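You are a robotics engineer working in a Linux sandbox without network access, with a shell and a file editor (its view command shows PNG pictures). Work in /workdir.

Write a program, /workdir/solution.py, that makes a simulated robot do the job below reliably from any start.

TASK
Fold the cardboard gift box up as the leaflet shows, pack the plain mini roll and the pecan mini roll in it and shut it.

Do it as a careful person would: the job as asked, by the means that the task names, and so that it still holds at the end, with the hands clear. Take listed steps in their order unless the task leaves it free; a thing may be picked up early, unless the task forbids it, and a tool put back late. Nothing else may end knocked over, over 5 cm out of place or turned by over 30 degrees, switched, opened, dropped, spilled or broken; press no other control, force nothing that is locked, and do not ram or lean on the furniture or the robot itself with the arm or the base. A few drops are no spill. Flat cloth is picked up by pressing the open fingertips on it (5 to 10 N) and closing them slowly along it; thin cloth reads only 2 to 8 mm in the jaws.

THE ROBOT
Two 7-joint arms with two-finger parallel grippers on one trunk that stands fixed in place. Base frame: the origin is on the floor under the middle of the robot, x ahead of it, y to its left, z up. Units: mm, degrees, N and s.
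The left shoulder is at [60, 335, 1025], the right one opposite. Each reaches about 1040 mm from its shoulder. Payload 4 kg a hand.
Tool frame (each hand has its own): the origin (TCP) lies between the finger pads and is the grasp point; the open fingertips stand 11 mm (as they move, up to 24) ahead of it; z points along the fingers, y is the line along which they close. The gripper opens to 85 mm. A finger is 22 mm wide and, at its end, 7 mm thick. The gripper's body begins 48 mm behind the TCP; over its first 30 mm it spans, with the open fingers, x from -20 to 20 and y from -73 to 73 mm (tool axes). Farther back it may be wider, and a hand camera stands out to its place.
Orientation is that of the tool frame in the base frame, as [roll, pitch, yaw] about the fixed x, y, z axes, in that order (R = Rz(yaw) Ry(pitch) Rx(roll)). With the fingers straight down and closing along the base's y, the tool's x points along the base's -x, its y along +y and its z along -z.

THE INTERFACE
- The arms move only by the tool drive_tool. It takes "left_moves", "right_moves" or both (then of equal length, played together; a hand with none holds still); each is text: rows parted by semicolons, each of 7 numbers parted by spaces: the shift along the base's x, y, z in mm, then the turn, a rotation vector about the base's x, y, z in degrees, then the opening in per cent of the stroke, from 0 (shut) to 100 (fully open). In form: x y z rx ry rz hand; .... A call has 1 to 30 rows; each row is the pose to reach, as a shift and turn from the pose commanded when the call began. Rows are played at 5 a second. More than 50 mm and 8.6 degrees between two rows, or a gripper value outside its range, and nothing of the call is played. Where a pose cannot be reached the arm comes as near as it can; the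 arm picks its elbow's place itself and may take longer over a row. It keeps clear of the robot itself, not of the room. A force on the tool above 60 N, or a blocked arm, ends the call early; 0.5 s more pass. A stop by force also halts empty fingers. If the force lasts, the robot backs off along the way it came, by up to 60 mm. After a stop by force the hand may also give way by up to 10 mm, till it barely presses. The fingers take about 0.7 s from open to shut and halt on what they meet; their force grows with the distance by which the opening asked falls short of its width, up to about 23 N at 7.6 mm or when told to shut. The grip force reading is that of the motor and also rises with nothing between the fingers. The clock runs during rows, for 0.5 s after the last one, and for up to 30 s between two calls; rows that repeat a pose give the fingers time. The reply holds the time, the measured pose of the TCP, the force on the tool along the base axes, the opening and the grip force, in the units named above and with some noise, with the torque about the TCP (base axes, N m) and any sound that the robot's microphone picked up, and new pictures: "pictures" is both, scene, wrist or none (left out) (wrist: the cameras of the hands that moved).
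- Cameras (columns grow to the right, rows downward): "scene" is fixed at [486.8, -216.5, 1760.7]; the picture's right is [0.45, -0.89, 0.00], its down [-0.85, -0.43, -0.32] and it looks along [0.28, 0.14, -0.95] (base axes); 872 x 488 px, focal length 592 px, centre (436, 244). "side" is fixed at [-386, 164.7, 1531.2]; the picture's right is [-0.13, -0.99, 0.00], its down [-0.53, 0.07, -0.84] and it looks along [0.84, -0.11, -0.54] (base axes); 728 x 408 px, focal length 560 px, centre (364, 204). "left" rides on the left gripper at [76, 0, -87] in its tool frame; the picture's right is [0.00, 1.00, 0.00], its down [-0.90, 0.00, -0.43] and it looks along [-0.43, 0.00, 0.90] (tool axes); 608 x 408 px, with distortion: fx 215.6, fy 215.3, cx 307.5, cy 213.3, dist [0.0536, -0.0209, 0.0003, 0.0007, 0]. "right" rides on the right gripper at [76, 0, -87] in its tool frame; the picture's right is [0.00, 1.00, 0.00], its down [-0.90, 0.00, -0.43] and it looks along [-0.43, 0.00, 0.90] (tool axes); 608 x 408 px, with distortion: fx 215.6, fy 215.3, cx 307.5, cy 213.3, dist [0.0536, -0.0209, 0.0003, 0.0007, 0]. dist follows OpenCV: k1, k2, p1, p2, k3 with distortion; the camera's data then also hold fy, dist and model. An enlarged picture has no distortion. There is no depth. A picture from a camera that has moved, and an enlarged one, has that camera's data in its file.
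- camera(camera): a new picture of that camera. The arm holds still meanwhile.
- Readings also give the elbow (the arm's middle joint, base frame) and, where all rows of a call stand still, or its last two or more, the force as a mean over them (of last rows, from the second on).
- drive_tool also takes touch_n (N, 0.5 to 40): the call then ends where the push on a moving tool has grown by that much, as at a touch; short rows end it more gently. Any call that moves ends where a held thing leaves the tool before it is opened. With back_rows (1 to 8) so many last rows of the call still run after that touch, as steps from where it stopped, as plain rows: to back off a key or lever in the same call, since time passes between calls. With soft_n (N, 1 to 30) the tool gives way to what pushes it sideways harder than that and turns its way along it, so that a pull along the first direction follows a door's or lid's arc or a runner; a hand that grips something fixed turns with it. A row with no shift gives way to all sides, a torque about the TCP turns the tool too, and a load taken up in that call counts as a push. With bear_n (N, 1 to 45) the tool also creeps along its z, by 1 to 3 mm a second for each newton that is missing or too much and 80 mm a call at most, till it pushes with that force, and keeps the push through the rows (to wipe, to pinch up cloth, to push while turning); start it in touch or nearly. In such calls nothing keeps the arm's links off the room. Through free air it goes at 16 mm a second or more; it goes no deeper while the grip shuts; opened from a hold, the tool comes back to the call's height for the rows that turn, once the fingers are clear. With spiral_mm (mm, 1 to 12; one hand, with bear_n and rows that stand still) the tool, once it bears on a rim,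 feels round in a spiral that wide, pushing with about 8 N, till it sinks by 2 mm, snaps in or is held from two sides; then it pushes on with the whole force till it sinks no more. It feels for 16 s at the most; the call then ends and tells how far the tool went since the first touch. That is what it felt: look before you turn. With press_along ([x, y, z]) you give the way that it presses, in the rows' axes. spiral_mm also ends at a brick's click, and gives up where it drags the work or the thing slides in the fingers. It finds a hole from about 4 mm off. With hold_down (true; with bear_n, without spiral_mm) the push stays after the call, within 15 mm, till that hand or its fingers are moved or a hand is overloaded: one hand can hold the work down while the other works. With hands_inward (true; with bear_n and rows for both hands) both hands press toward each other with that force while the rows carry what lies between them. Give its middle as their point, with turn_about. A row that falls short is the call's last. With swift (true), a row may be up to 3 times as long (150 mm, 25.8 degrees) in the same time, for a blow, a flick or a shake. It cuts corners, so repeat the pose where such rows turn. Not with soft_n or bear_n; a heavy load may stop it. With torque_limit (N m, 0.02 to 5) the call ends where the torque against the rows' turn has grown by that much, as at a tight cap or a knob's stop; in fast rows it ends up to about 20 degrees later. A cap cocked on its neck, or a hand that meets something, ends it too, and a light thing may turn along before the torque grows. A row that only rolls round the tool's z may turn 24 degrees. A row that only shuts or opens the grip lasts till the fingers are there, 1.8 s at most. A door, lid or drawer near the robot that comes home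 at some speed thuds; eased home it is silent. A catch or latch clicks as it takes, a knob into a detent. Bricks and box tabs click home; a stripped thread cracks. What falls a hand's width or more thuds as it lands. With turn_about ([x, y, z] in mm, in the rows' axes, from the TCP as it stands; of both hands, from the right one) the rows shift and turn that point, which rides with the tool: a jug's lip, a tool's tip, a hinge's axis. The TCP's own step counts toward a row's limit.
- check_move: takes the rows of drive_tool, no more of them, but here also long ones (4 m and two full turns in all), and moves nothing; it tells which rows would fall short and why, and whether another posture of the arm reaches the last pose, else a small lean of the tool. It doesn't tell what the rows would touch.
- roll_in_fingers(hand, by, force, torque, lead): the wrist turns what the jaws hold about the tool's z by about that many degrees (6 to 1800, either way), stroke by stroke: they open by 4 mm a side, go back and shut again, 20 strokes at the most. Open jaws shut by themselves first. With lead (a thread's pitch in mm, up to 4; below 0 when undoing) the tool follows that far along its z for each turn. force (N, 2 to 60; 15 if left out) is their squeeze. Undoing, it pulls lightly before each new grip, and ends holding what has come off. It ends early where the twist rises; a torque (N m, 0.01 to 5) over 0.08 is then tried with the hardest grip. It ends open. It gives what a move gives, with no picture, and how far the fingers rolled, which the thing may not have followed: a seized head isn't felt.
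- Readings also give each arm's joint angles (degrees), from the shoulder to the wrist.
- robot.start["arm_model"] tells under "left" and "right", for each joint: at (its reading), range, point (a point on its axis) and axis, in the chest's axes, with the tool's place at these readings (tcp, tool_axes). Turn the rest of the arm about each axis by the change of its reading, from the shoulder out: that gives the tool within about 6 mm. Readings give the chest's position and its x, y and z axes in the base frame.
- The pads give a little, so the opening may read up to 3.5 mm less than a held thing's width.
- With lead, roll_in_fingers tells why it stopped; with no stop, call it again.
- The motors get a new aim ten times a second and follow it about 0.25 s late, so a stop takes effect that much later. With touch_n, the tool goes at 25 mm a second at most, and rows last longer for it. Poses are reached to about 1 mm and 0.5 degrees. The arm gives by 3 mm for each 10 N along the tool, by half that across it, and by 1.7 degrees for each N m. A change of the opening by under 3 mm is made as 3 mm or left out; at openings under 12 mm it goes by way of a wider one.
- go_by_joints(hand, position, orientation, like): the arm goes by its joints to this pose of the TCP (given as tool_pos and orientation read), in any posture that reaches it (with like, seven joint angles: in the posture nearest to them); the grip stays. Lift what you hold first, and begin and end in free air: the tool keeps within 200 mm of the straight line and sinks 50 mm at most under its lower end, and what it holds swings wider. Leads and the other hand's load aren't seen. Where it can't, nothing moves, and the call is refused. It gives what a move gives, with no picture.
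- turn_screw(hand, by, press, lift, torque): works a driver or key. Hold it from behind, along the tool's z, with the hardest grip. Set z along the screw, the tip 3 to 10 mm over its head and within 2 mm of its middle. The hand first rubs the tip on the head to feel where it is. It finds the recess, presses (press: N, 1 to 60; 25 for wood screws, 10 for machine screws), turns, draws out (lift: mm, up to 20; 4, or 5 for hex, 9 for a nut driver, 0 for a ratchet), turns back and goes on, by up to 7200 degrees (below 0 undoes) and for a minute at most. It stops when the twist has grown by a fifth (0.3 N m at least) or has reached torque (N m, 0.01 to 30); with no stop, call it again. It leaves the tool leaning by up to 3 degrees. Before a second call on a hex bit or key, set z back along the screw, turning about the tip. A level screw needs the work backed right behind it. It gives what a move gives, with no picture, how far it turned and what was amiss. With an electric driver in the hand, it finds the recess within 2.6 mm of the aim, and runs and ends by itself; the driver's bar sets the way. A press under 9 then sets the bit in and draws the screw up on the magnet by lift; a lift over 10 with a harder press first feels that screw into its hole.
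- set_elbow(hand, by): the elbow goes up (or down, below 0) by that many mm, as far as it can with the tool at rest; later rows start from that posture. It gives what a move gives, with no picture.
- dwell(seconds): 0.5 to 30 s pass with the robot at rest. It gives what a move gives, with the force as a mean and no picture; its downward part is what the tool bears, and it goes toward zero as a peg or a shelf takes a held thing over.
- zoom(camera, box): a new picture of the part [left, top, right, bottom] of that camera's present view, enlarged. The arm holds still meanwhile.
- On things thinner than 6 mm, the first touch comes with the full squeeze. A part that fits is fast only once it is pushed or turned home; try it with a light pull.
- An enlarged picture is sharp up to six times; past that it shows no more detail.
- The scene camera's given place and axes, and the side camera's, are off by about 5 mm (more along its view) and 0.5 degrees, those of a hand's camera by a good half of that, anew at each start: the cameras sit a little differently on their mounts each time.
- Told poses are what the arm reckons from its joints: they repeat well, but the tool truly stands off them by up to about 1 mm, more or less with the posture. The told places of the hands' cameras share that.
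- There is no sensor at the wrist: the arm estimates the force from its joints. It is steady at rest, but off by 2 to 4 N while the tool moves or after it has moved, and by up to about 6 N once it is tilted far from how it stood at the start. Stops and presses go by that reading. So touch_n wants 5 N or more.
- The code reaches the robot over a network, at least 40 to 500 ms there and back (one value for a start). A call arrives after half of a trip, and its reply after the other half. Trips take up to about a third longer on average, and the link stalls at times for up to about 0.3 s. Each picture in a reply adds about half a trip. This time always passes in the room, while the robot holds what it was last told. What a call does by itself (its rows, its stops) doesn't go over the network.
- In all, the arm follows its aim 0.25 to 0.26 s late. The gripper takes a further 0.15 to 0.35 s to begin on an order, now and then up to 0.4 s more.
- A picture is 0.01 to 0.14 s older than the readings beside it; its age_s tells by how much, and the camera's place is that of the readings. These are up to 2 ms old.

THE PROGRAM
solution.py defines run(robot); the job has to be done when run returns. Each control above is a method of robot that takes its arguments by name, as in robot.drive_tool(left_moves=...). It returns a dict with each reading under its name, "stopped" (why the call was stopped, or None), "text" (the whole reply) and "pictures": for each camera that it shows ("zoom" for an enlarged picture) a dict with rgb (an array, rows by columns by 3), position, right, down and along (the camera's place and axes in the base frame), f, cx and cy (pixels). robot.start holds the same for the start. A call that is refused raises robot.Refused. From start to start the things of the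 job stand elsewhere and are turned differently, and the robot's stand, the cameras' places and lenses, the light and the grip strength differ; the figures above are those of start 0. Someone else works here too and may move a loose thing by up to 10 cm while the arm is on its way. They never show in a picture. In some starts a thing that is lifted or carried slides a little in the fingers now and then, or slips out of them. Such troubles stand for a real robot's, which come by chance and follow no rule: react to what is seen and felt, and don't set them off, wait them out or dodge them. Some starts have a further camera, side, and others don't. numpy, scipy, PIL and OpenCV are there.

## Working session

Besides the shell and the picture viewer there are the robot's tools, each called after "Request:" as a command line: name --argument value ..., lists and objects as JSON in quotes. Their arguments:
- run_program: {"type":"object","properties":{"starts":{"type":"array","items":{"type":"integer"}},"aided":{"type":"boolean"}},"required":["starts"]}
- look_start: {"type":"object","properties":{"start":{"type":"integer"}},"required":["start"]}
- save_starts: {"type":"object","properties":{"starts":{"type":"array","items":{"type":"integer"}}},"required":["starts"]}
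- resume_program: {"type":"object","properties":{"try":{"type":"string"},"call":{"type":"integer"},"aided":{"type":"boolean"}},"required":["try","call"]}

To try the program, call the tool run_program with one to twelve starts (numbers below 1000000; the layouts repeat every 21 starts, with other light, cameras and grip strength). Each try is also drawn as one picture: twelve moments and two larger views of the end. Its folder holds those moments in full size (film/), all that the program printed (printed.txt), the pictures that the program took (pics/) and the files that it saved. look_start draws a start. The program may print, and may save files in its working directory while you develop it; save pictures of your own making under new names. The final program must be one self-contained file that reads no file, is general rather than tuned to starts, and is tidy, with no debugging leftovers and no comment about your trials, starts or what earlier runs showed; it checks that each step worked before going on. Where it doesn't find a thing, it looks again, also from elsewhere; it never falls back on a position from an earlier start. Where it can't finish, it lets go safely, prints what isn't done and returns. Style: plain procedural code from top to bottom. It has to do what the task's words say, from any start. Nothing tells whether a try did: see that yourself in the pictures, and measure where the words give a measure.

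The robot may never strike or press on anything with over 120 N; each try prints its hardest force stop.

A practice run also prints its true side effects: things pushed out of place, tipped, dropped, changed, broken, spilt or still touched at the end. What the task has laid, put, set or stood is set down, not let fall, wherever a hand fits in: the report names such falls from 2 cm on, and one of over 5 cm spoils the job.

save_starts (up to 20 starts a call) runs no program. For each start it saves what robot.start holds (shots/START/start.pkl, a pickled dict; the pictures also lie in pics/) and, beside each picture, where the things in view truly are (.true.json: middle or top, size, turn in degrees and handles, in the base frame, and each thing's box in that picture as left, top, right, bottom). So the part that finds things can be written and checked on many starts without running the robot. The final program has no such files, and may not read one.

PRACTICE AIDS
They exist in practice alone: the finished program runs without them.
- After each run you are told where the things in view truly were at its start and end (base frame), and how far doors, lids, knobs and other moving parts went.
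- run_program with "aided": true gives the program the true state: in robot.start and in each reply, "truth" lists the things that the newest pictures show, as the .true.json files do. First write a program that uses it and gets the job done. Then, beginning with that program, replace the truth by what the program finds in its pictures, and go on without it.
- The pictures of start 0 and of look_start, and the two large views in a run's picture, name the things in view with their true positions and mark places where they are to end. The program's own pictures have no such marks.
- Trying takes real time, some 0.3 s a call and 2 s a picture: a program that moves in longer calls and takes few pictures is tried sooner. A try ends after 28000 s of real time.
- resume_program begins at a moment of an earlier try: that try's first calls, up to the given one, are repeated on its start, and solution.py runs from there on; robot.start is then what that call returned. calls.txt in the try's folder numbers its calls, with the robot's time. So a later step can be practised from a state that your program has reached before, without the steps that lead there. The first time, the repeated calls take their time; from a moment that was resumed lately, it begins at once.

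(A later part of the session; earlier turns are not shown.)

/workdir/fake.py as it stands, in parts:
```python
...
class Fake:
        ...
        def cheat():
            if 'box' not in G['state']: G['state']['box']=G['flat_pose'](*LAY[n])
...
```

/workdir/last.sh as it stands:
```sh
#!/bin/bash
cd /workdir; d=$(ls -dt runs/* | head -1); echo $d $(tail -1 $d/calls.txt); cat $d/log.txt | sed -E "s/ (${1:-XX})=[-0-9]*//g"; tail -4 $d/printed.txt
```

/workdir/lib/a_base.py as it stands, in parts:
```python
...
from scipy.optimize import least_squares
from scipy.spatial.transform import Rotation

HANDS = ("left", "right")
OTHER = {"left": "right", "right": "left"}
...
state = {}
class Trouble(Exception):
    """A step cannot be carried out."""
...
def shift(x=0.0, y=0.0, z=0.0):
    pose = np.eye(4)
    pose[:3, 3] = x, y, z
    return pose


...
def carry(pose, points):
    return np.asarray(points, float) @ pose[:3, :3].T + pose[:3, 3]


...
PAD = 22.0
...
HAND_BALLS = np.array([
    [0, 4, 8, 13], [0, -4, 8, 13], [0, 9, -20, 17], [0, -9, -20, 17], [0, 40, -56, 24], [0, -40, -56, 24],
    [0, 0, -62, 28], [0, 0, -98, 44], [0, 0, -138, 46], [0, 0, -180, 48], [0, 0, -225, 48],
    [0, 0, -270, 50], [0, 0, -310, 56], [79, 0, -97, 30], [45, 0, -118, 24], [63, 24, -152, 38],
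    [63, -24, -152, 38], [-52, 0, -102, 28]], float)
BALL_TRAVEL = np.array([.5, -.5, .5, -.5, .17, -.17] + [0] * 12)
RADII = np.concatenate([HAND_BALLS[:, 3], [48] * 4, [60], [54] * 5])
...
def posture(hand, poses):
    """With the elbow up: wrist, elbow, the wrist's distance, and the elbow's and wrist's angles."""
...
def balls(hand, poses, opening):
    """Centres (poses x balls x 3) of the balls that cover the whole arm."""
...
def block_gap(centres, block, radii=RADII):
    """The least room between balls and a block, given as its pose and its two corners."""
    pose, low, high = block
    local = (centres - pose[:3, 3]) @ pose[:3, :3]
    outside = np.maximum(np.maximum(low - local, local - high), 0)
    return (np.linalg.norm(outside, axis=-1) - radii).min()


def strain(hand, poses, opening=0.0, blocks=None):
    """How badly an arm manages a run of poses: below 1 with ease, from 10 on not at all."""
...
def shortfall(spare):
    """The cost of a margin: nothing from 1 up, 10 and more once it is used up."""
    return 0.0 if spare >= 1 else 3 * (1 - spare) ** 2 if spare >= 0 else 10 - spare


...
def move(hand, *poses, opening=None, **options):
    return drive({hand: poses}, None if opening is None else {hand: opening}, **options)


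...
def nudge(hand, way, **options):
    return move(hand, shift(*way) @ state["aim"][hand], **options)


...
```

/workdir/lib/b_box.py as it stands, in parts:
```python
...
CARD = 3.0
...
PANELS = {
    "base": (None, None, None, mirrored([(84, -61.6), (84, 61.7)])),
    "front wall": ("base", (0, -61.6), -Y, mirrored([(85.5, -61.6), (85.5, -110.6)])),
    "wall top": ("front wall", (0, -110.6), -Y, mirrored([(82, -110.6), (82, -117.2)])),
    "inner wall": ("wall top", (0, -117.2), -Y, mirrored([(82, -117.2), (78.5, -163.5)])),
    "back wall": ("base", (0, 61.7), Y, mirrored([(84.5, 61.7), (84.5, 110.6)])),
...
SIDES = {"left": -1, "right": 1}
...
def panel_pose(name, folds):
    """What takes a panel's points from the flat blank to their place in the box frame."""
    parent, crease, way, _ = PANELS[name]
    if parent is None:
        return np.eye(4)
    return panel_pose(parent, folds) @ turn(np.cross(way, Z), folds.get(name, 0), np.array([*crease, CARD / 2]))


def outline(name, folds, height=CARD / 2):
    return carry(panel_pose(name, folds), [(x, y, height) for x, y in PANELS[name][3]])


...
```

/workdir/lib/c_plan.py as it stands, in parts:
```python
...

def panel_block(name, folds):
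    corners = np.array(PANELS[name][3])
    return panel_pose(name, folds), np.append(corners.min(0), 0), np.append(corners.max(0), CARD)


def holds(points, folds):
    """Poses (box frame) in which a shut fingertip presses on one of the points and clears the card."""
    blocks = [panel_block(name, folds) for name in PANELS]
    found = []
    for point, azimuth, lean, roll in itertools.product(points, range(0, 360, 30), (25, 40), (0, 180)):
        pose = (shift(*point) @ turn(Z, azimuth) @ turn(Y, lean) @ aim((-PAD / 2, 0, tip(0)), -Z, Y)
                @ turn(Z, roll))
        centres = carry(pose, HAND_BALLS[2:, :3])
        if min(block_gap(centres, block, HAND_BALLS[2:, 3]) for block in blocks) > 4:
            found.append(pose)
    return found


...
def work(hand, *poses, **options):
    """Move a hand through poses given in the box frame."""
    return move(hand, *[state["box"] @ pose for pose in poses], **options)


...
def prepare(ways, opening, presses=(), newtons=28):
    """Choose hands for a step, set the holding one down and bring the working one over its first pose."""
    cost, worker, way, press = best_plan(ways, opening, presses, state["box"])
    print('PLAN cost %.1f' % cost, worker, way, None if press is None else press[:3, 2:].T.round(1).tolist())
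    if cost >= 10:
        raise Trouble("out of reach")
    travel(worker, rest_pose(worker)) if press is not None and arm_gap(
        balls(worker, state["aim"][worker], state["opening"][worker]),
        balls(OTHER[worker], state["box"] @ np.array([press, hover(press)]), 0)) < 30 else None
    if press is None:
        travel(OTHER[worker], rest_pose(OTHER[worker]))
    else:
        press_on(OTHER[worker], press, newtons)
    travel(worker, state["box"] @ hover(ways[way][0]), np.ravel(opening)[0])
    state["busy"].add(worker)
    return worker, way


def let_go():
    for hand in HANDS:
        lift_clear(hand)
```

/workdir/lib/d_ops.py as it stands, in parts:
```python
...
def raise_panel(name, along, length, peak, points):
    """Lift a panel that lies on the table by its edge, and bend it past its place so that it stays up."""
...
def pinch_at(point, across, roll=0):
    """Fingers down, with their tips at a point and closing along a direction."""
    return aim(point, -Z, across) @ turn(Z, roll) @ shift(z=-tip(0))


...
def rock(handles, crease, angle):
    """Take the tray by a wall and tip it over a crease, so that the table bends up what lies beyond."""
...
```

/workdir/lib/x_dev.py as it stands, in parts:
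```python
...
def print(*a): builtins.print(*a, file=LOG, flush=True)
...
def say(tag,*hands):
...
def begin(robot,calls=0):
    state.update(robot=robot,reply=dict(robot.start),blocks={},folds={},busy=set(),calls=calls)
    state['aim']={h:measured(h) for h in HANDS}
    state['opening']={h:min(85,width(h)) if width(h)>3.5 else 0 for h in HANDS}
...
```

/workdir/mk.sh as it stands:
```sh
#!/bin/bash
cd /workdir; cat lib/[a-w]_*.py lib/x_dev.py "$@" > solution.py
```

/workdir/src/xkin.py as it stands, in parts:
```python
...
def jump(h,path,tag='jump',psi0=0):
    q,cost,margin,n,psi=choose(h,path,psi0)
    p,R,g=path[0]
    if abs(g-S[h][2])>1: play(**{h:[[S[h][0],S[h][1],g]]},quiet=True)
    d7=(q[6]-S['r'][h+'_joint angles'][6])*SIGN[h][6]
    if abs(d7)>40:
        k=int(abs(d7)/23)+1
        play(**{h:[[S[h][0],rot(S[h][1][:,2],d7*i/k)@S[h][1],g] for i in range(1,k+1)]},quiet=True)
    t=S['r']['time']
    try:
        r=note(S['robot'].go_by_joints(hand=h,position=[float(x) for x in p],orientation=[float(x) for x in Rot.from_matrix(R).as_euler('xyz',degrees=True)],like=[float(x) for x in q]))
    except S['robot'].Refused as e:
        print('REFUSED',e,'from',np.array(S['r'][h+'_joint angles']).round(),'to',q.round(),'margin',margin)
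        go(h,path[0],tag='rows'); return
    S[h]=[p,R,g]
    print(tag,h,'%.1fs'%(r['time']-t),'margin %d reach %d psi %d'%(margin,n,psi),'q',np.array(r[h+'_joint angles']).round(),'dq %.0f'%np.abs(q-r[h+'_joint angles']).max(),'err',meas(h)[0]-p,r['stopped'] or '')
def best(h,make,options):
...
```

Request:
run_program --starts '[9]' --aided true

```text
start 9: the program ran to its end; ended at 207 s after 94 calls; force stops 0; side effects: none; picture: runs/031_start9/film.png
truly, at the start (base frame, mm): cardboard gift box middle [453.0, -201.0, 741.0], turned -28.0 degrees; plain mini roll middle [692.0, -737.0, 767.0], turned 148.0 degrees; cardboard gift box inside top [453.0, -199.0, 743.0], turned -28.0 degrees; pecan mini roll middle [557.0, -652.0, 767.0], turned 148.0 degrees; cardboard gift box left back ear middle [397.0, -74.0, 741.0], turned to 0.0 degrees (shut 90.0, open 0.0); cardboard gift box left lid wing middle [446.0, -5.0, 741.0], turned to 0.0 degrees (shut 90.0, open 0.0); cardboard gift box left side middle [356.0, -150.0, 741.0], turned to 0.0 degrees (shut 90.0, open 0.0); cardboard gift box back wall middle [493.0, -124.0, 741.0], turned to -0.0 degrees (shut 90.0, open 0.0); cardboard gift box lid middle [531.0, -53.0, 741.0], turned to -0.0 degrees (shut 90.0, open 0.0); cardboard gift box lid flap middle [566.0, 15.0, 741.0], turned to 0.0 degrees (shut 90.0, open 0.0); cardboard gift box inner wall middle [387.0, -326.0, 741.0], turned to -0.0 degrees (shut 90.0, open 0.0); cardboard gift box left front ear middle [316.0, -227.0, 741.0], turned to -0.0 degrees (shut 90.0, open 0.0); cardboard gift box wall top middle [399.0, -302.0, 741.0], turned to -0.0 degrees (shut 90.0, open 0.0); cardboard gift box right lid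 wing middle [618.0, -95.0, 741.0], turned to 0.0 degrees (shut 90.0, open 0.0); cardboard gift box front wall middle [412.0, -277.0, 741.0], turned to -0.0 degrees (shut 90.0, open 0.0); cardboard gift box right back ear middle [588.0, -175.0, 741.0], turned to 0.0 degrees (shut 90.0, open 0.0)
truly, at the end (base frame, mm): cardboard gift box middle [452.0, -198.0, 742.0], turned -33.0 degrees; plain mini roll middle [692.0, -737.0, 767.0], turned 148.0 degrees; cardboard gift box inside top [453.0, -197.0, 743.0], turned -33.0 degrees; pecan mini roll middle [557.0, -652.0, 767.0], turned 148.0 degrees; cardboard gift box right back ear middle [536.0, -182.0, 771.0], turned to 85.7 degrees (shut 90.0, open 0.0); cardboard gift box right side middle [526.0, -247.0, 766.0], turned to 79.4 degrees (shut 90.0, open 0.0); cardboard gift box back wall middle [499.0, -126.0, 742.0], turned to -0.1 degrees (shut 90.0, open 0.0); cardboard gift box left back ear middle [432.0, -114.0, 771.0], turned to 85.6 degrees (shut 90.0, open 0.0); cardboard gift box right front ear middle [468.0, -282.0, 771.0], turned to 84.9 degrees (shut 90.0, open 0.0); cardboard gift box lid middle [543.0, -58.0, 742.0], turned to 0.1 degrees (shut 90.0, open 0.0); cardboard gift box right lid wing middle [626.0, -110.0, 742.0], turned to 0.1 degrees (shut 90.0, open 0.0); cardboard gift box left side middle [377.0, -149.0, 766.0], turned to 77.5 degrees (shut 90.0, open 0.0); cardboard gift box left front ear middle [368.0, -216.0, 772.0], turned to 85.3 degrees (shut 90.0, open 0.0); cardboard gift box front wall middle [405.0, -269.0, 751.0], turned to 22.3 degrees (shut 90.0, open 0.0); cardboard gift box wall top middle [391.0, -291.0, 761.0], turned to 1.3 degrees (shut 90.0, open 0.0);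 cardboard gift box inner wall middle [378.0, -312.0, 773.0], turned to 1.3 degrees (shut 90.0, open 0.0)
truly, parts that move: cardboard gift box left back ear turns from 90 (shut) to 0 (open) degrees: 0 at the start, -0.5 to 148 on the way, 85.6 at the end; cardboard gift box left lid wing turns from 90 (shut) to 0 (open) degrees: 0 at the start, 0 to 0.2 on the way, 0.2 at the end; cardboard gift box left side turns from 90 (shut) to 0 (open) degrees: 0 at the start, 0 to 132.8 on the way, 77.5 at the end; cardboard gift box back wall turns from 90 (shut) to 0 (open) degrees: -0 at the start, -0.9 to 0.7 on the way, -0.1 at the end; cardboard gift box lid turns from 90 (shut) to 0 (open) degrees: -0 at the start, -0.2 to 0.6 on the way, 0.1 at the end; cardboard gift box lid flap turns from 90 (shut) to 0 (open) degrees: 0 at the start, 0 to 0 on the way, 0 at the end; cardboard gift box inner wall turns from 90 (shut) to 0 (open) degrees: -0 at the start, -0 to 1.4 on the way, 1.3 at the end; cardboard gift box left front ear turns from 90 (shut) to 0 (open) degrees: -0 at the start, -0 to 148.8 on the way, 85.3 at the end
```

```bash
cd /workdir; ./last.sh
```

```text
runs/031_start9 94 207.1 s drive_tool
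PLAN cost 0.8 left 0 [[-0.3, 0.6, -0.8], [28.6, -51.2, 28.7]]
near #6 | l[-101.    0.   18.] e[-1.3  0.2  1.4] F[-2.7  0.8  3.5] w71.0 | box[0. 1. 1.] y0 t0
bear #7 | l[-84.   2.  46.] e[0. 0. 0.] F[-10.8   3.5   4.1] w71.7 | box[4. 0. 1.] y0 t0 LS=36
110 #8 | l[-41.  -1.  63.] e[ 0.7 -0.8  1.6] F[-2.2  0.5  3.8] w69.4 | box[1. 0. 1.] y0 t0 LS=103
peak #11 | l[-48.  -1.  59.] e[ 1.5 -0.9  1.4] F[-1.4  1.1  1.3] w15.7 | box[1. 0. 1.] y0 t0 LS=133
done #14 | box[-0. -0.  2.] y0 t0 LS=77
PLAN cost 1.3 right 180 [[-0.0, -0.6, -0.8], [-25.0, 52.2, 28.7]]
near #22 | r[101.   0.  18.] e[1.3 0.2 1.5] F[-0.7  0.5  2.7] w71.0 | box[ 2. -1.  1.] y0 t0
bear #23 | r[83. -2. 50.] e[0. 0. 0.] F[ 7.9 -4.1  1.6] w73.0 | box[-2. -2.  1.] y0 t0 RS=42
110 #24 | r[40.  3. 60.] e[-1.6  2.9 -1. ] F[-0.7 -1.   1.5] w71.0 | box[ 1. -2.  1.] y0 t0 RS=106
peak #27 | r[49.  3. 56.] e[-0.7  2.8 -1.6] F[ 2.7 -0.1  0. ] w16.3 | box[ 1. -1.  1.] y0 t0 RS=136 RBE=-2 RFE=-2
done #30 | box[ 1. -1.  2.] y0 t0 RS=79
PLAN cost 2.2 right 180 [[-0.0, -0.6, -0.8], [0.0, 137.2, 28.7]]
pinch #36 | r[-86. -94.  59.] e[0.3 0.7 0.1] F[-2.1  2.9  0.9] w3.2 | box[0. 0. 2.] y0 t0 LS=88
peak #38 | r[-64. -27.  60.] e[0.5 0.7 0.2] F[-0.8  1.8  2.9] w2.9 | box[ 0. -1.  2.] y0 t0 LFE=149 LS=90
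done #42 | box[ 0. -1.  2.] y0 t0 LFE=86 LS=77
PLAN cost 0.0 right 0 [[-0.2, -0.4, -0.9], [0.2, 130.3, 29.7]]
pinch #49 | r[ 87. -93.  60.] e[0.6 0.8 0.4] F[0.2 1.2 0.1] w2.9 | box[ 2. -0.  2.] y0 t0 RFE=0 RS=90
peak #51 | r[ 65. -28.  59.] e[ 0.2 -0.5  0. ] F[-1.2 -2.4  2.9] w2.9 | box[ 1. -1.  1.] y0 t0 RFE=148 RS=91
done #55 | box[-0. -0.  2.] y0 t0 RFE=86 RS=79
PLAN cost 0.0 left 0 [[-0.3, 0.6, -0.8], [3.6, -136.2, 28.7]]
pinch #62 | l[-86.  94.  60.] e[ 0.  -0.2  1. ] F[ 2.7 -1.   3. ] w3.2 | box[-0.  0.  2.] y0 t0 LS=87
peak #64 | l[-65.  28.  60.] e[-0.4  0.4  1. ] F[2.7 1.9 2.3] w3.2 | box[-0.  0.  1.] y0 t0 LBE=148 LS=90
done #68 | box[-0.  0.  2.] y0 t0 LBE=86 LS=78 RBE=-1
PLAN cost 0.2 right 180 [[0.6, -0.0, -0.8], [-7.2, -130.0, 28.7]]
pinch #77 | r[86. 94. 60.] e[-0.  -0.6  0.4] F[1.2 1.9 1.2] w3.2 | box[ 1. -1.  2.] y0 t0 RBE=0 RS=90
peak #79 | r[64. 27. 60.] e[-0.5 -0.7  0.4] F[-3.1  0.2  1.7] w2.9 | box[-0. -2.  1.] y0 t0 RBE=147
done #83 | box[-1. -1.  2.] y0 t0 RBE=86 RS=79
PLAN cost 0.2 right (1, 180) None
pinch #88 | r[48. 58. 46.] e[-0.1 -0.3  0. ] F[-2.4  0.2 -1.9] w3.2 | box[ 0. -1.  2.] y0 t0 RBE=90
half #89 | r[48. 32. 89.] e[-0.   0.4  1. ] F[-2.   1.3  0.1] w3.5 | box[-1. -5. 28.] y-1 t20 RBE=92 FW=14 WT=4
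peak #91 | r[ 48. -20. 122.] e[-0.5 -0.1  0.4] F[-0.2  1.5  0. ] w3.2 | box[ -4. -20.  49.] y-3 t48 RBE=93 RS=77 FW=45 WT=2 IW=1
down #93 | r[47. 58. 46.] e[-0.6  0.3 -0.4] F[-1.6 -0.3 -0.5] w30.1 | box[-4.  6.  2.] y-3 t0 RBE=86 RS=79 FW=22
done #94 | box[0. 0. 2.] y0 t0
```

```bash
cd /workdir; cat >> lib/d_ops.py <<'E'


def finger_at(y, z, roll, side=0):
    """Shut fingers, straight down, with the middle of their tips at a point, or one of its edges."""
    return pinch_at((0, y - side * PAD / 2, z), X, roll)


def roll_front():
    """Push the front wall up, roll the inner wall over the ears, and press its tabs into their slots."""
    def on_edge(roll, angle):
        edge = outline("inner wall", {"front wall": angle})[1]
        return finger_at(edge[1] + 3, edge[2] - 13, roll, 1)

    def on_face(roll, top, inner, radius):
        folds = {"front wall": 90, "wall top": top, "inner wall": inner}
        point = carry(panel_pose("inner wall", folds), (0, -117.2 - radius, 0))
        return finger_at(point[1] + 1, point[2], roll, np.clip((90 - top - inner) / 20, -1, 1))

    def stroke(roll):
        start = state["folds"]["front wall"]
        poses = [shift(y=-14) @ on_edge(roll, start)] + [on_edge(roll, a) for a in np.linspace(start, 88, 10)]
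        return poses + [on_face(roll, *bend) for bend in [
            (15, 2, 36), (30, 4, 37), (45, 7, 38), (60, 12, 38), (76, 14, 38), (86, 17, 37), (92, 20, 36), (92, 30, 35), (92, 40, 33), (92, 50, 33),
            (92, 60, 33), (90, 70, 34), (90, 80, 34), (90, 88, 33)]]

    ways = {roll: stroke(roll) for roll in (0, 180)}
    hand, roll = prepare(ways, 0, holds([(0, 45, CARD), (0, 30, CARD)], state["folds"]))
    poses = ways[roll]
    work(hand, *poses[:6]); say('a',hand)
    work(hand, *poses[6:11]); say('upright',hand)
    work(hand, *poses[11:16]); say('over',hand)
    work(hand, *poses[16:21]); say('down',hand)
    work(hand, *poses[21:]); say('in',hand)
    forward = -state["box"][:3, 1]
    reply = move(hand, *[shift(z=-depth) @ state["aim"][hand] for depth in (0, 0, 0, 0, 2, 4, 6, 8, 10, 12, 14, 16)],
                 bear_n=10, press_along=forward.tolist())
    say('bear',hand)
    nudge(hand, -15 * forward)
    state["folds"].update({"front wall": 90, "wall top": 86, "inner wall": 94})
    let_go()
    say('done')
E
cat > src/e17.py <<'E'
def run(robot):
    begin(robot,94); state['folds']={'left side':78,'right side':78,'left front ear':86,'right front ear':86,'left back ear':86,'right back ear':86,'front wall':22}; cheat()
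    roll_front(); cheat()
    raise_panel('flap',0,42.2,165,[(x,y,CARD) for x in (-50,0,50) for y in (130,160)]); cheat()
    for side,s in SIDES.items():
        raise_panel(side+' wing',13,41,152,[(-50*s,180,CARD),(-25*s,135,CARD),(-50*s,135,CARD)]); cheat()
    rock([((x,-58,22),10) for x in (0,-30,30)],61.7,50)
E
./mk.sh src/e17.py; sed -i 's/^LAY={/LAY={/' fake.py; python fake.py 9
```

```text
PLAN cost 12.4 right 180 [[0.2, 0.4, -0.9], [-0.2, 29.7, 29.7]]
TROUBLE out of reach
start 9 calls 0 sim 0 cpu 0.1
```

Request:
resume_program --try "031_start9" --call 94 --aided true

```text
start 9: the program crashed; ended at 207 s after 0 calls; force stops 0; side effects: none; picture: runs/032_start9/film.png
truly, at the start (base frame, mm): cardboard gift box middle [453.0, -201.0, 741.0], turned -28.0 degrees; plain mini roll middle [692.0, -737.0, 767.0], turned 148.0 degrees; cardboard gift box inside top [453.0, -199.0, 743.0], turned -28.0 degrees; pecan mini roll middle [557.0, -652.0, 767.0], turned 148.0 degrees; cardboard gift box left back ear middle [397.0, -74.0, 741.0], turned to 0.0 degrees (shut 90.0, open 0.0); cardboard gift box left lid wing middle [446.0, -5.0, 741.0], turned to 0.0 degrees (shut 90.0, open 0.0); cardboard gift box left side middle [356.0, -150.0, 741.0], turned to 0.0 degrees (shut 90.0, open 0.0); cardboard gift box back wall middle [493.0, -124.0, 741.0], turned to -0.0 degrees (shut 90.0, open 0.0); cardboard gift box lid middle [531.0, -53.0, 741.0], turned to -0.0 degrees (shut 90.0, open 0.0); cardboard gift box lid flap middle [566.0, 15.0, 741.0], turned to 0.0 degrees (shut 90.0, open 0.0); cardboard gift box inner wall middle [387.0, -326.0, 741.0], turned to -0.0 degrees (shut 90.0, open 0.0); cardboard gift box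 left front ear middle [316.0, -227.0, 741.0], turned to -0.0 degrees (shut 90.0, open 0.0); cardboard gift box wall top middle [399.0, -302.0, 741.0], turned to -0.0 degrees (shut 90.0, open 0.0); cardboard gift box right lid wing middle [618.0, -95.0, 741.0], turned to 0.0 degrees (shut 90.0, open 0.0); cardboard gift box front wall middle [412.0, -277.0, 741.0], turned to -0.0 degrees (shut 90.0, open 0.0); cardboard gift box right back ear middle [588.0, -175.0, 741.0], turned to 0.0 degrees (shut 90.0, open 0.0)
truly, at the end (base frame, mm): cardboard gift box middle [452.0, -198.0, 742.0], turned -33.0 degrees; plain mini roll middle [692.0, -737.0, 767.0], turned 148.0 degrees; cardboard gift box inside top [453.0, -197.0, 743.0], turned -33.0 degrees; pecan mini roll middle [557.0, -652.0, 767.0], turned 148.0 degrees; cardboard gift box right back ear middle [536.0, -182.0, 771.0], turned to 85.7 degrees (shut 90.0, open 0.0); cardboard gift box right side middle [526.0, -247.0, 766.0], turned to 79.4 degrees (shut 90.0, open 0.0); cardboard gift box back wall middle [499.0, -126.0, 742.0], turned to -0.1 degrees (shut 90.0, open 0.0); cardboard gift box left back ear middle [432.0, -114.0, 771.0], turned to 85.6 degrees (shut 90.0, open 0.0); cardboard gift box right front ear middle [468.0, -282.0, 771.0], turned to 84.9 degrees (shut 90.0, open 0.0); cardboard gift box lid middle [543.0, -58.0, 742.0], turned to 0.1 degrees (shut 90.0, open 0.0); cardboard gift box right lid wing middle [626.0, -110.0, 742.0], turned to 0.1 degrees (shut 90.0, open 0.0); cardboard gift box left side middle [377.0, -149.0, 766.0], turned to 77.5 degrees (shut 90.0, open 0.0); cardboard gift box left front ear middle [368.0, -216.0, 772.0], turned to 85.3 degrees (shut 90.0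, open 0.0); cardboard gift box front wall middle [405.0, -269.0, 751.0], turned to 22.3 degrees (shut 90.0, open 0.0); cardboard gift box wall top middle [391.0, -291.0, 761.0], turned to 1.3 degrees (shut 90.0, open 0.0); cardboard gift box inner wall middle [378.0, -312.0, 773.0], turned to 1.3 degrees (shut 90.0, open 0.0)
truly, parts that move: cardboard gift box left back ear turns from 90 (shut) to 0 (open) degrees: 0 at the start, -0.5 to 148 on the way, 85.6 at the end; cardboard gift box left lid wing turns from 90 (shut) to 0 (open) degrees: 0 at the start, 0 to 0.2 on the way, 0.2 at the end; cardboard gift box left side turns from 90 (shut) to 0 (open) degrees: 0 at the start, 0 to 132.8 on the way, 77.5 at the end; cardboard gift box back wall turns from 90 (shut) to 0 (open) degrees: -0 at the start, -0.9 to 0.7 on the way, -0.1 at the end; cardboard gift box lid turns from 90 (shut) to 0 (open) degrees: -0 at the start, -0.2 to 0.6 on the way, 0.1 at the end; cardboard gift box lid flap turns from 90 (shut) to 0 (open) degrees: 0 at the start, 0 to 0 on the way, 0 at the end; cardboard gift box inner wall turns from 90 (shut) to 0 (open) degrees: -0 at the start, -0 to 1.4 on the way, 1.3 at the end; cardboard gift box left front ear turns from 90 (shut) to 0 (open) degrees: -0 at the start, -0 to 148.8 on the way, 85.3 at the end
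Traceback (most recent call last):
  File "solution.py", line 635, in run
    roll_front(); cheat()
    ~~~~~~~~~~^^
  File "solution.py", line 573, in roll_front
    hand, roll = prepare(ways, 0, holds([(0, 45, CARD), (0, 30, CARD)], state["folds"]))
                 ~~~~~~~^^^^^^^^^^^^^^^^^^^^^^^^^^^^^^^^^^^^^^^^^^^^^^^^^^^^^^^^^^^^^^^^
  File "solution.py", line 433, in prepare
    raise Trouble("out of reach")
<run_path>.Trouble: out of reach
```

```bash
cd /workdir; ./last.sh
```

```text
runs/032_start9 94 207.1 s drive_tool
PLAN cost 13.3 right 180 [[0.2, 0.4, -0.9], [-0.2, 29.7, 29.7]]
                 ~~~~~~~^^^^^^^^^^^^^^^^^^^^^^^^^^^^^^^^^^^^^^^^^^^^^^^^^^^^^^^^^^^^^^^^
  File "solution.py", line 433, in prepare
    raise Trouble("out of reach")
<run_path>.Trouble: out of reach
```

```bash
cd /workdir; python - <<'E'
s=open('/workdir/lib/c_plan.py').read()
a=s.index('def panel_block'); b=s.index('def holds')
s=s[:a]+'''def card_points(folds):
    """Points spread over all the panels."""
    points = []
    for name in PANELS:
        corners = outline(name, folds)
        rim = np.concatenate([np.linspace(a, b, 2 + int(np.linalg.norm(b - a) / 8))
                              for a, b in zip(corners, np.roll(corners, 1, 0))])
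        points += [rim, (rim + corners.mean(0)) / 2]
    return np.concatenate(points)


'''+s[b:]
s=s.replace('''    blocks = [panel_block(name, folds) for name in PANELS]
''','''    card = cKDTree(card_points(folds))
''')
s=s.replace('''        centres = carry(pose, HAND_BALLS[2:, :3])
        if min(block_gap(centres, block, HAND_BALLS[2:, 3]) for block in blocks) > 4:
''','''        if (card.query(carry(pose, HAND_BALLS[2:, :3]))[0] - HAND_BALLS[2:, 3]).min() > 4:
''')
open('/workdir/lib/c_plan.py','w').write(s)
s=open('/workdir/lib/a_base.py').read()
s=s.replace("from scipy.spatial.transform","from scipy.spatial import cKDTree\nfrom scipy.spatial.transform")
open('/workdir/lib/a_base.py','w').write(s)
E
./mk.sh src/e17.py; python fake.py 9
```

```text
PLAN cost 11.5 right 180 [[-0.0, -0.6, -0.8], [0.0, 52.2, 28.7]]
TROUBLE out of reach
start 9 calls 0 sim 0 cpu 0.1
```

```bash
cd /workdir; cat >> lib/x_dev.py <<'E'
def explain(ways,opening,presses,box=None):
    box=state['box'] if box is None else box
    for w in HANDS:
        for way,poses in ways.items():
            W=box@np.array(poses); A=balls(w,W,opening).reshape(-1,3); res=[]; n=len(RADII)
            for p in presses:
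                B=balls(OTHER[w],box@p,0)[0]; D=np.linalg.norm(A[:,None]-B,axis=2)-np.resize(RADII,len(A))[:,None]-RADII
                i,j=np.unravel_index(D.argmin(),D.shape); c=strain(OTHER[w],box@p)
                res.append((round(c+shortfall((D.min()-8)/50),1),round(D.min()),int(i//n),int(i%n),int(j),round(c,1),p[:3,2].round(1).tolist(),round(p[2,0],1)))
            q=posture(w,W)
            print(w,way,'%.1f'%strain(w,W,opening),'reach %d'%q[2].max(),q[3].min(0).round(),q[3].max(0).round(),*[str(r).replace('np.float64','') for r in sorted(res)[:2]])
E
sed -i 's/^    if cost >= 10:\n        raise Trouble("out of reach")//' lib/c_plan.py; python - <<'E'
s=open('/workdir/lib/c_plan.py').read()
s=s.replace('''    if cost >= 10:
        raise Trouble("out of reach")''','''    if cost >= 10:
        explain(ways, opening, presses)
        raise Trouble("out of reach")''')
open('/workdir/lib/c_plan.py','w').write(s)
E
./mk.sh src/e17.py; python fake.py 9
```

```text
PLAN cost 11.5 right 180 [[-0.0, -0.6, -0.8], [0.0, 52.2, 28.7]]
left 0 11.6 reach 763 [   6.    0.   70. -128.] [  48.    0.   96. -117.] ((11.1), -45, 24, 13, 17, 0.0, [-0.2, -0.4, -0.9], (-0.4)) ((11.2), -54, 10, 12, 20, 0.0, [-0.4, 0.2, -0.9], (-0.4))
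left 180 11.6 reach 763 [ 6.  0. 70. 52.] [48.  0. 96. 63.] ((11.0), -42, 20, 17, 17, 0.0, [-0.2, -0.4, -0.9], (-0.4)) ((11.1), -45, 13, 12, 20, 0.0, [-0.4, -0.2, -0.9], (-0.4))
right 0 1.0 reach 418 [112.   0.  21. -67.] [131.   0.  39. -44.] ((11.0), -40, 18, 13, 17, 0.0, [-0.0, -0.6, -0.8], (-0.6)) ((11.1), -49, 17, 5, 7, 0.0, [0.4, 0.2, -0.9], (-0.4))
right 180 1.0 reach 418 [112.   0.  21. 113.] [131.   0.  39. 136.] ((10.4), -13, 17, 17, 17, 0.0, [-0.0, -0.6, -0.8], (-0.6)) ((10.9), -39, 19, 17, 17, 0.0, [0.4, 0.2, -0.9], (-0.4))
TROUBLE out of reach
start 9 calls 0 sim 0 cpu 0.3
```

```bash
cd /workdir; python - <<'E'
s=open('/workdir/lib/d_ops.py').read()
s=s.replace('''    ways = {roll: stroke(roll) for roll in (0, 180)}
    hand, roll = prepare(ways, 0, holds([(0, 45, CARD), (0, 30, CARD)], state["folds"]))
    poses = ways[roll]
''','''    ways = {(x, roll): [shift(x) @ pose for pose in stroke(roll)] for x in (0, -20, 20) for roll in (0, 180)}
    hand, way = prepare(ways, 0, holds([(0, 45, CARD), (-20, 30, CARD), (20, 30, CARD)], state["folds"]))
    poses = ways[way]
''')
open('/workdir/lib/d_ops.py','w').write(s)
E
./mk.sh src/e17.py; python fake.py 9
```

```text
PLAN cost 10.7 right (20, 180) [[-0.0, -0.6, -0.8], [0.0, 52.2, 28.7]]
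left (0, 0) 11.6 reach 763 [   6.    0.   70. -128.] [  48.    0.   96. -117.] ((11.0), -40, 12, 18, 21, 0.0, [-0.2, -0.4, -0.9], (-0.4)) ((11.1), -49, 11, 12, 20, 0.0, [-0.4, 0.0, -0.9], (-0.4))
left (0, 180) 11.6 reach 763 [ 6.  0. 70. 52.] [48.  0. 96. 63.] ((11.0), -43, 15, 18, 20, 0.0, [-0.2, -0.4, -0.9], (-0.4)) ((11.0), -42, 20, 17, 17, 0.0, [-0.2, -0.4, -0.9], (-0.4))
left (-20, 0) 11.0 reach 747 [   6.    0.   66. -129.] [  54.    0.   94. -117.] ((10.8), -30, 11, 12, 20, 0.0, [-0.4, 0.0, -0.9], (-0.4)) ((10.9), -39, 12, 12, 21, 0.0, [-0.4, -0.2, -0.9], (-0.4))
left (-20, 180) 11.0 reach 747 [ 6.  0. 66. 51.] [54.  0. 94. 63.] ((10.8), -30, 11, 12, 20, 0.0, [-0.4, 0.0, -0.9], (-0.4)) ((10.9), -39, 12, 12, 21, 0.0, [-0.4, -0.2, -0.9], (-0.4))
left (20, 0) 12.2 reach 779 [   6.    0.   74. -127.] [  40.    0.   97. -116.] ((11.1), -48, 13, 12, 20, 0.0, [-0.4, -0.2, -0.9], (-0.4)) ((11.1), -48, 17, 13, 8, 0.0, [-0.2, -0.4, -0.9], (-0.4))
left (20, 180) 12.2 reach 779 [ 6.  0. 74. 53.] [40.  0. 97. 64.] ((11.0), -43, 15, 18, 20, 0.0, [-0.2, -0.4, -0.9], (-0.4)) ((11.0), -42, 15, 18, 20, 0.0, [-0.2, -0.4, -0.9], (-0.4))
right (0, 0) 1.0 reach 418 [112.   0.  21. -67.] [131.   0.  39. -44.] ((10.9), -36, 24, 13, 17, (0.0), [-0.2, -0.4, -0.9], (-0.4)) ((10.9), -36, 24, 13, 17, 0.0, [0.2, -0.4, -0.9], (-0.4))
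right (0, 180) 1.0 reach 418 [112.   0.  21. 113.] [131.   0.  39. 136.] ((10.4), -13, 17, 17, 17, 0.0, [-0.0, -0.6, -0.8], (-0.6)) ((10.8), -34, 17, 17, 8, 0.0, [-0.2, -0.4, -0.9], (-0.4))
right (-20, 0) 2.1 reach 404 [115.   0.  18. -65.] [134.   0.  38. -42.] ((10.5), -18, 24, 13, 17, (0.0), [-0.2, -0.4, -0.9], (-0.4)) ((10.8), -31, 18, 13, 17, 0.0, [-0.0, -0.6, -0.8], (-0.6))
right (-20, 180) 2.1 reach 404 [115.   0.  18. 115.] [134.   0.  38. 138.] ((10.3), -9, 17, 17, 17, 0.0, [-0.0, -0.6, -0.8], (-0.6)) ((10.5), -18, 21, 17, 17, (0.0), [-0.2, -0.4, -0.9], (-0.4))
right (20, 0) 0.4 reach 432 [110.   0.  23. -68.] [128.   0.  41. -46.] ((10.5), -18, 24, 13, 17, 0.0, [0.2, -0.4, -0.9], (-0.4)) ((10.8), -31, 18, 13, 17, 0.0, [-0.0, -0.6, -0.8], (-0.6))
right (20, 180) 0.4 reach 432 [110.   0.  23. 112.] [128.   0.  41. 134.] ((10.3), -9, 17, 17, 17, 0.0, [-0.0, -0.6, -0.8], (-0.6)) ((10.5), -18, 21, 17, 17, 0.0, [0.2, -0.4, -0.9], (-0.4))
TROUBLE out of reach
start 9 calls 0 sim 0 cpu 1.1
```

```bash
cd /workdir; sed -i 's/(25, 40), (0, 180)/(30, 45), (0, 180)/' lib/c_plan.py; sed -i 's/\[-52, 0, -102, 28\]/[-50, 0, -102, 24]/' lib/a_base.py; sed -i 's/(15, 2, 36), (30, 4, 37), (45, 7, 38), (60, 12, 38), (76, 14, 38), (86, 17, 37), (92, 20, 36), (92, 30, 35), (92, 40, 33), (92, 50, 33),/(15, 2, 36), (30, 4, 36), (45, 7, 35), (60, 12, 34), (76, 14, 33), (86, 17, 33), (92, 20, 33), (92, 30, 33), (92, 40, 33), (92, 50, 33),/' lib/d_ops.py; sed -i 's/holds(\[(0, 45, CARD), (-20, 30, CARD), (20, 30, CARD)\]/holds([(0, 48, CARD)]/' lib/d_ops.py; ./mk.sh src/e17.py; python fake.py 9 | cut -c1-250 | tail -12
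```

```text
PLAN cost 2.2 right (20, 180) [[-0.0, -0.7, -0.7], [0.0, 57.4, 28.0]]
PLAN cost 1.1 left 180 [[0.7, -0.0, -0.7], [-59.4, 130.0, 28.0]]
PLAN cost 0.9 left 0 [[-0.6, 0.4, -0.7], [58.1, 175.3, 28.0]]
PLAN cost 0.9 right 0 [[0.4, 0.2, -0.9], [-52.3, 133.7, 29.5]]
PLAN cost 0.0 left (0, 180) None
start 9 calls 72 sim 171 cpu 0.6
```

Request:
resume_program --try "031_start9" --call 94 --aided true

```text
start 9: the program crashed; ended at 230 s after 10 calls; force stops 1, the hardest at 62 N; side effects: gift box is still touched; gift box inner is still touched; picture: runs/033_start9/film.png
truly, at the start (base frame, mm): cardboard gift box middle [453.0, -201.0, 741.0], turned -28.0 degrees; plain mini roll middle [692.0, -737.0, 767.0], turned 148.0 degrees; cardboard gift box inside top [453.0, -199.0, 743.0], turned -28.0 degrees; pecan mini roll middle [557.0, -652.0, 767.0], turned 148.0 degrees; cardboard gift box left back ear middle [397.0, -74.0, 741.0], turned to 0.0 degrees (shut 90.0, open 0.0); cardboard gift box left lid wing middle [446.0, -5.0, 741.0], turned to 0.0 degrees (shut 90.0, open 0.0); cardboard gift box left side middle [356.0, -150.0, 741.0], turned to 0.0 degrees (shut 90.0, open 0.0); cardboard gift box back wall middle [493.0, -124.0, 741.0], turned to -0.0 degrees (shut 90.0, open 0.0); cardboard gift box lid middle [531.0, -53.0, 741.0], turned to -0.0 degrees (shut 90.0, open 0.0); cardboard gift box lid flap middle [566.0, 15.0, 741.0], turned to 0.0 degrees (shut 90.0, open 0.0); cardboard gift box inner wall middle [387.0, -326.0, 741.0], turned to -0.0 degrees (shut 90.0, open 0.0); cardboard gift box left front ear middle [316.0, -227.0, 741.0], turned to -0.0 degrees (shut 90.0, open 0.0); cardboard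 gift box wall top middle [399.0, -302.0, 741.0], turned to -0.0 degrees (shut 90.0, open 0.0); cardboard gift box right lid wing middle [618.0, -95.0, 741.0], turned to 0.0 degrees (shut 90.0, open 0.0); cardboard gift box front wall middle [412.0, -277.0, 741.0], turned to -0.0 degrees (shut 90.0, open 0.0); cardboard gift box right back ear middle [588.0, -175.0, 741.0], turned to 0.0 degrees (shut 90.0, open 0.0)
truly, at the end (base frame, mm): cardboard gift box middle [454.0, -199.0, 741.0], turned -33.0 degrees; plain mini roll middle [692.0, -737.0, 767.0], turned 148.0 degrees; cardboard gift box inside top [455.0, -198.0, 743.0], turned -33.0 degrees; pecan mini roll middle [557.0, -652.0, 767.0], turned 148.0 degrees; cardboard gift box inner wall middle [437.0, -225.0, 795.0], turned to 45.0 degrees (shut 90.0, open 0.0); cardboard gift box back wall middle [501.0, -127.0, 741.0], turned to 0.1 degrees (shut 90.0, open 0.0); cardboard gift box wall top middle [423.0, -247.0, 793.0], turned to 42.7 degrees (shut 90.0, open 0.0); cardboard gift box left back ear middle [436.0, -116.0, 770.0], turned to 85.5 degrees (shut 90.0, open 0.0); cardboard gift box right back ear middle [538.0, -182.0, 770.0], turned to 85.5 degrees (shut 90.0, open 0.0); cardboard gift box front wall middle [421.0, -250.0, 766.0], turned to 92.6 degrees (shut 90.0, open 0.0); cardboard gift box right front ear middle [477.0, -274.0, 770.0], turned to 107.6 degrees (shut 90.0, open 0.0); cardboard gift box right side middle [527.0, -247.0, 766.0], turned to 81.4 degrees (shut 90.0, open 0.0); cardboard gift box left front ear middle [377.0, -208.0, 770.0], turned to 107.9 degrees (shut 90.0, open 0.0); cardboard gift box left side middle [381.0, -152.0, 766.0], turned to 81.4 degrees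 (shut 90.0, open 0.0); cardboard gift box lid middle [545.0, -59.0, 742.0], turned to -0.1 degrees (shut 90.0, open 0.0); cardboard gift box left lid wing middle [465.0, -4.0, 742.0], turned to 0.2 degrees (shut 90.0, open 0.0)
truly, parts that move: cardboard gift box left back ear turns from 90 (shut) to 0 (open) degrees: 0 at the start, 0 to 85.6 on the way, 85.5 at the end; cardboard gift box left lid wing turns from 90 (shut) to 0 (open) degrees: 0 at the start, 0 to 0.2 on the way, 0.2 at the end; cardboard gift box left side turns from 90 (shut) to 0 (open) degrees: 0 at the start, 0 to 81.4 on the way, 81.4 at the end; cardboard gift box back wall turns from 90 (shut) to 0 (open) degrees: -0 at the start, -0.1 to 0.2 on the way, 0.1 at the end; cardboard gift box lid turns from 90 (shut) to 0 (open) degrees: -0 at the start, -0.1 to 0.1 on the way, -0.1 at the end; cardboard gift box lid flap turns from 90 (shut) to 0 (open) degrees: 0 at the start, 0 to 0 on the way, 0 at the end; cardboard gift box inner wall turns from 90 (shut) to 0 (open) degrees: -0 at the start, -0 to 45 on the way, 45 at the end; cardboard gift box left front ear turns from 90 (shut) to 0 (open) degrees: -0 at the start, -0 to 115.4 on the way, 107.9 at the end
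Traceback (most recent call last):
  File "solution.py", line 653, in run
    roll_front(); cheat()
    ~~~~~~~~~~^^
  File "solution.py", line 585, in roll_front
    work(hand, *poses[16:21]); say('down',hand)
    ~~~~^^^^^^^^^^^^^^^^^^^^^
  File "solution.py", line 404, in work
    return move(hand, *[state["box"] @ pose for pose in poses], **options)
  File "solution.py", line 223, in move
    return drive({hand: poses}, None if opening is None else {hand: opening}, **options)
  File "solution.py", line 216, in drive
    raise Trouble("a move ended early: %s" % (reply["stopped"] or "out of reach"))
<run_path>.Trouble: a move ended early: stopped in row 5 (right hand): the force on the tool passed its limit at 62 N (the readings are from after the stop); the commanded pose is now the measured one
```

```bash
cd /workdir; ./last.sh
```

```text
runs/033_start9 104 229.5 s drive_tool
PLAN cost 2.8 right (20, 180) [[-0.0, -0.7, -0.7], [0.0, 57.4, 28.0]]
a #101 | r[  20. -133.   93.] e[-0.2  0.5  0.2] F[-1.5 -1.6 -2. ] w0.0 | box[ 2. -1.  1.] y0 t0 IW=5 RBE=86 LBE=86 WT=6 FW=49 RFE=85 LS=78 RS=79 LFE=85
upright #102 | r[ 20. -73. 115.] e[0.  0.5 0.6] F[-1.4 -0.3 -1.5] w0.0 | box[ 2. -1.  1.] y0 t0 FW=86 RFE=89 LFE=88
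over #103 | r[ 21. -24.  84.] e[ 0.8 -2.7  6.6] F[-2.3 -9.3 13. ] w0.0 | box[ 2. -1.  1.] y0 t0 IW=31 WT=47 FW=94 RFE=116 LFE=115 LS=79
    STOP stopped in row 5 (right hand): the force on the tool passed its limit at 62 N (the readings are from
    return drive({hand: poses}, None if opening is None else {hand: opening}, **options)
  File "solution.py", line 216, in drive
    raise Trouble("a move ended early: %s" % (reply["stopped"] or "out of reach"))
<run_path>.Trouble: a move ended early: stopped in row 5 (right hand): the force on the tool passed its limit at 62 N (the readings are from after the stop); the commanded pose is now the measured one
```

```bash
cd /workdir; for r in 025 026; do echo $r; tail -17 runs/${r}_start9/log.txt | sed -E 's/ [LR]BE=[0-9]*//g; s/err\[[^]]*\]//; s/w0.0 gf[0-9.]*//' | cut -c1-170; done
```

```text
025
c55 t=209.6 | r tcp[  -1.1 -128.3   91.6]  F[-2.6 -3.5 -0.5]    box(458 -200 741 y-30 t0) IW=14 WT=51 FW=17 LS=78 RS=78 LFE=86 RFE=85
c75 t=210.7 | r tcp[ -0.9 -98.  106.1]  F[-1.1 -2.1 -0.6]    box(458 -200 741 y-30 t0) IW=13 WT=57 FW=37 LFE=86 LS=78 RFE=85 RS=78
a t=211.6 | r tcp[ -0.2 -73.2 109.9]  F[-1.7 -3.3  1.7]    box(458 -201 741 y-30 t0) IW=12 WT=60 FW=53 LFE=86 RFE=85 LS=78 RS=78
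upright t=212.5 | r tcp[ -0.2 -50.  110.9]  F[-0.2 -1.6  1.3]    box(458 -201 741 y-30 t0) IW=9 WT=55 FW=72 LFE=86 RFE=85 LS=78 RS=78
  waited 3 r [ -0.6 -50.3 110.7] [-0.2 -1.6  1.4] gf 13.0 box(458 -201 741 y-30 t0) IW=9 WT=55 FW=72 LFE=86 RFE=85 LS=78 RS=78
  LOOK  box(458 -201 741 y-30 t0) IW=9 WT=55 FW=72 LFE=86 RFE=85 LS=78 RS=78
t54 t=217.5 | r tcp[ -0.5 -37.  104.3]  F[-1.4  0.2  1.5]    box(458 -201 741 y-30 t0) IW=10 WT=58 FW=80 LFE=89 RFE=89 LS=78 RS=78
t74 t=218.6 | r tcp[ -0.1 -27.   92.5]  F[-1.9  1.1  4.2]    box(458 -201 741 y-30 t0) IW=14 WT=65 FW=84 LFE=98 RFE=98 LS=81 RS=81
t90 t=219.6 | r tcp[ -0.2 -17.7  80.6]  F[-1.1 -2.7  4.8]    box(458 -201 741 y-30 t0) IW=19 WT=66 FW=92 LFE=107 RFE=107 LS=85 RS=85
t112 t=220.7 | r tcp[  1.1 -10.5  73.1]  F[-2.2 -5.3 19.7]    box(458 -201 741 y-30 t0) IW=53 WT=48 FW=92 RFE=104 LFE=104 RS=85 LS=85
t132 t=221.8 | r tcp[ -0.1 -16.1  55.2]  F[-1.2  1.3  1.6]    box(458 -201 741 y-30 t0) IW=68 WT=64 FW=87 LFE=89 RFE=89 LS=86 RS=86
t152 t=222.8 | r tcp[ -0.2 -23.4  47.7]  F[-2.7  4.6  2.6]    box(458 -201 741 y-30 t0) IW=84 WT=63 FW=88 LFE=89 RFE=89 LS=87 RS=87
t165 t=223.9 | r tcp[ -0.2 -30.   44.1]  F[-1.2  3.7  1.7]    box(457 -202 741 y-30 t0) IW=94 WT=63 FW=88 LFE=89 RFE=89 LS=87 RS=87
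t180 t=225.0 | r tcp[ -0.1 -39.6  41.5]  F[-2.4  6.6  0.6]    box(457 -204 741 y-30 t0) IW=105 WT=66 FW=89 LFE=90 RFE=90 LS=88 RS=88
home t=226.3 | r tcp[ -0.3 -45.1  39.7]  F[-2.2  7.6  1.4]    box(456 -204 741 y-30 t0) IW=112 WT=68 FW=90 LFE=90 RFE=90 LS=88 RS=88
off t=227.6 | r tcp[ -0.2 -28.1  39. ]  F[-0.8  2.1 -0.3]    box(456 -204 741 y-30 t0) IW=96 WT=60 FW=88 LFE=89 RFE=89 LS=88 RS=88
  LOOK  box(455 -203 742 y-30 t0) IW=58 WT=36 FW=50 RFE=86 LFE=86 RS=78 LS=78
026
near t=186.2 | r tcp[  -0.2 -130.1   17.9]  F[-1.9 -3.9  3.5] w71.0 gf2.2   box(454 -203 741 y-28 t0) LFE=86 RFE=85 LS=78 RS=78
bear t=191.5 | r tcp[  -0.5 -101.8   68.6]  F[-2.7  0.2 -0.4] w70.4 gf0.0   box(456 -201 741 y-29 t0) WT=6 IW=-2 LFE=86 RFE=85 LS=78 RS=78
  waited 3 r [  -0.3 -101.9   68.8] [-2.9  0.1 -0.4] gf 0.0 box(456 -202 741 y-29 t0) WT=6 IW=-2 LFE=86 RFE=85 LS=78 RS=78
back t=196.0 | r tcp[  -0.1 -127.7   69. ]  F[-0.7  0.9 -2. ] w70.4 gf0.1   box(456 -202 741 y-29 t0) IW=-2 WT=6 LFE=86 RFE=85 LS=78 RS=78
jump right 3.9s margin 12 reach 376 psi 0 q [  -5.   17.    2.  127.   -1.   36. -112.] dq 2 err [-0.1  0.1 -0.2] 
c10 t=206.7 | r tcp[  -0.6 -166.5   30. ]  F[-2.4  0.   0.2]    box(456 -202 741 y-29 t0) IW=-2 WT=5 LS=78 RS=78 LFE=86 RFE=85
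a t=211.9 | r tcp[ -0.4 -72.9 109.4]  F[-0.3  0.2  0.2]    box(456 -202 741 y-29 t0) LFE=86 RFE=85 LS=78 RS=78 WT=5 IW=-2
upright t=212.7 | r tcp[ -0.4 -49.3 110.4]  F[-1.4  0.3 -0.3]    box(456 -202 741 y-29 t0) LFE=86 RFE=85 LS=78 RS=78 WT=5 IW=-2
  waited 3 r [ -0.7 -49.6 110.4] [-1.7  0.1 -0.2] gf 16.7 box(456 -202 741 y-29 t0) LFE=86 RFE=85 LS=78 RS=78 WT=5 IW=-2
  LOOK  box(456 -202 741 y-29 t0) LFE=86 RFE=85 LS=78 RS=78 WT=5 IW=-2
t165 t=224.2 | r tcp[ -0.1 -32.8  42.3]  F[-1.3  1.  -0.6]    box(456 -203 741 y-29 t0) LFE=86 RFE=85 WT=5 LS=78 RS=78 IW=-2
t180 t=225.2 | r tcp[ -0.1 -43.5  40.2]  F[-2.5  0.9 -1. ]    box(456 -203 741 y-29 t0) LFE=86 RFE=85 WT=5 LS=78 RS=78 IW=-2
home t=226.3 | r tcp[ -0.1 -48.8  40.6]  F[-1.9  0.9 -1.4]    box(456 -203 741 y-29 t0) LFE=86 RFE=85 WT=5 IW=-2 LS=78 RS=78
down t=227.4 | r tcp[ -0.4 -49.8  35.1]  F[-1.1  1.2 -0.9]    box(456 -203 741 y-29 t0) LFE=86 RFE=85 WT=5 IW=-2 LS=78 RS=78
down t=228.4 | r tcp[ -0.1 -50.9  30.1]  F[-1.6  0.7 -1.1]    box(456 -203 741 y-29 t0) LFE=86 RFE=85 WT=5 IW=-2 LS=78 RS=78
off t=229.7 | r tcp[ -0.6 -28.8  38.8]  F[-1.4 -0.4 -2.1]    box(456 -203 741 y-29 t0) LFE=86 RFE=85 WT=5 LS=78 RS=78 IW=-2
  LOOK  box(455 -202 741 y-29 t0) RFE=85 LFE=86 RS=78 LS=78 WT=5 IW=-2
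```

```bash
cd /workdir; cat > src/e18.py <<'E'
def run(robot):
    begin(robot); cheat()
    for side,s in SIDES.items():
        raise_panel(side+' side',0,49.3,156 if s<0 else 170,[(-50*s,0,CARD),(-25*s,45,CARD),(-25*s,-45,CARD)]); cheat()
E
./mk.sh src/e18.py; python fake.py 9 | cut -c1-250 | tail -12
```

```text
PLAN cost 0.4 left 180 [[-0.4, 0.6, -0.7], [29.7, -53.1, 28.0]]
PLAN cost 2.2 right 0 [[0.3, 0.4, -0.9], [-26.3, -47.3, 29.5]]
start 9 calls 30 sim 76 cpu 0.3
```

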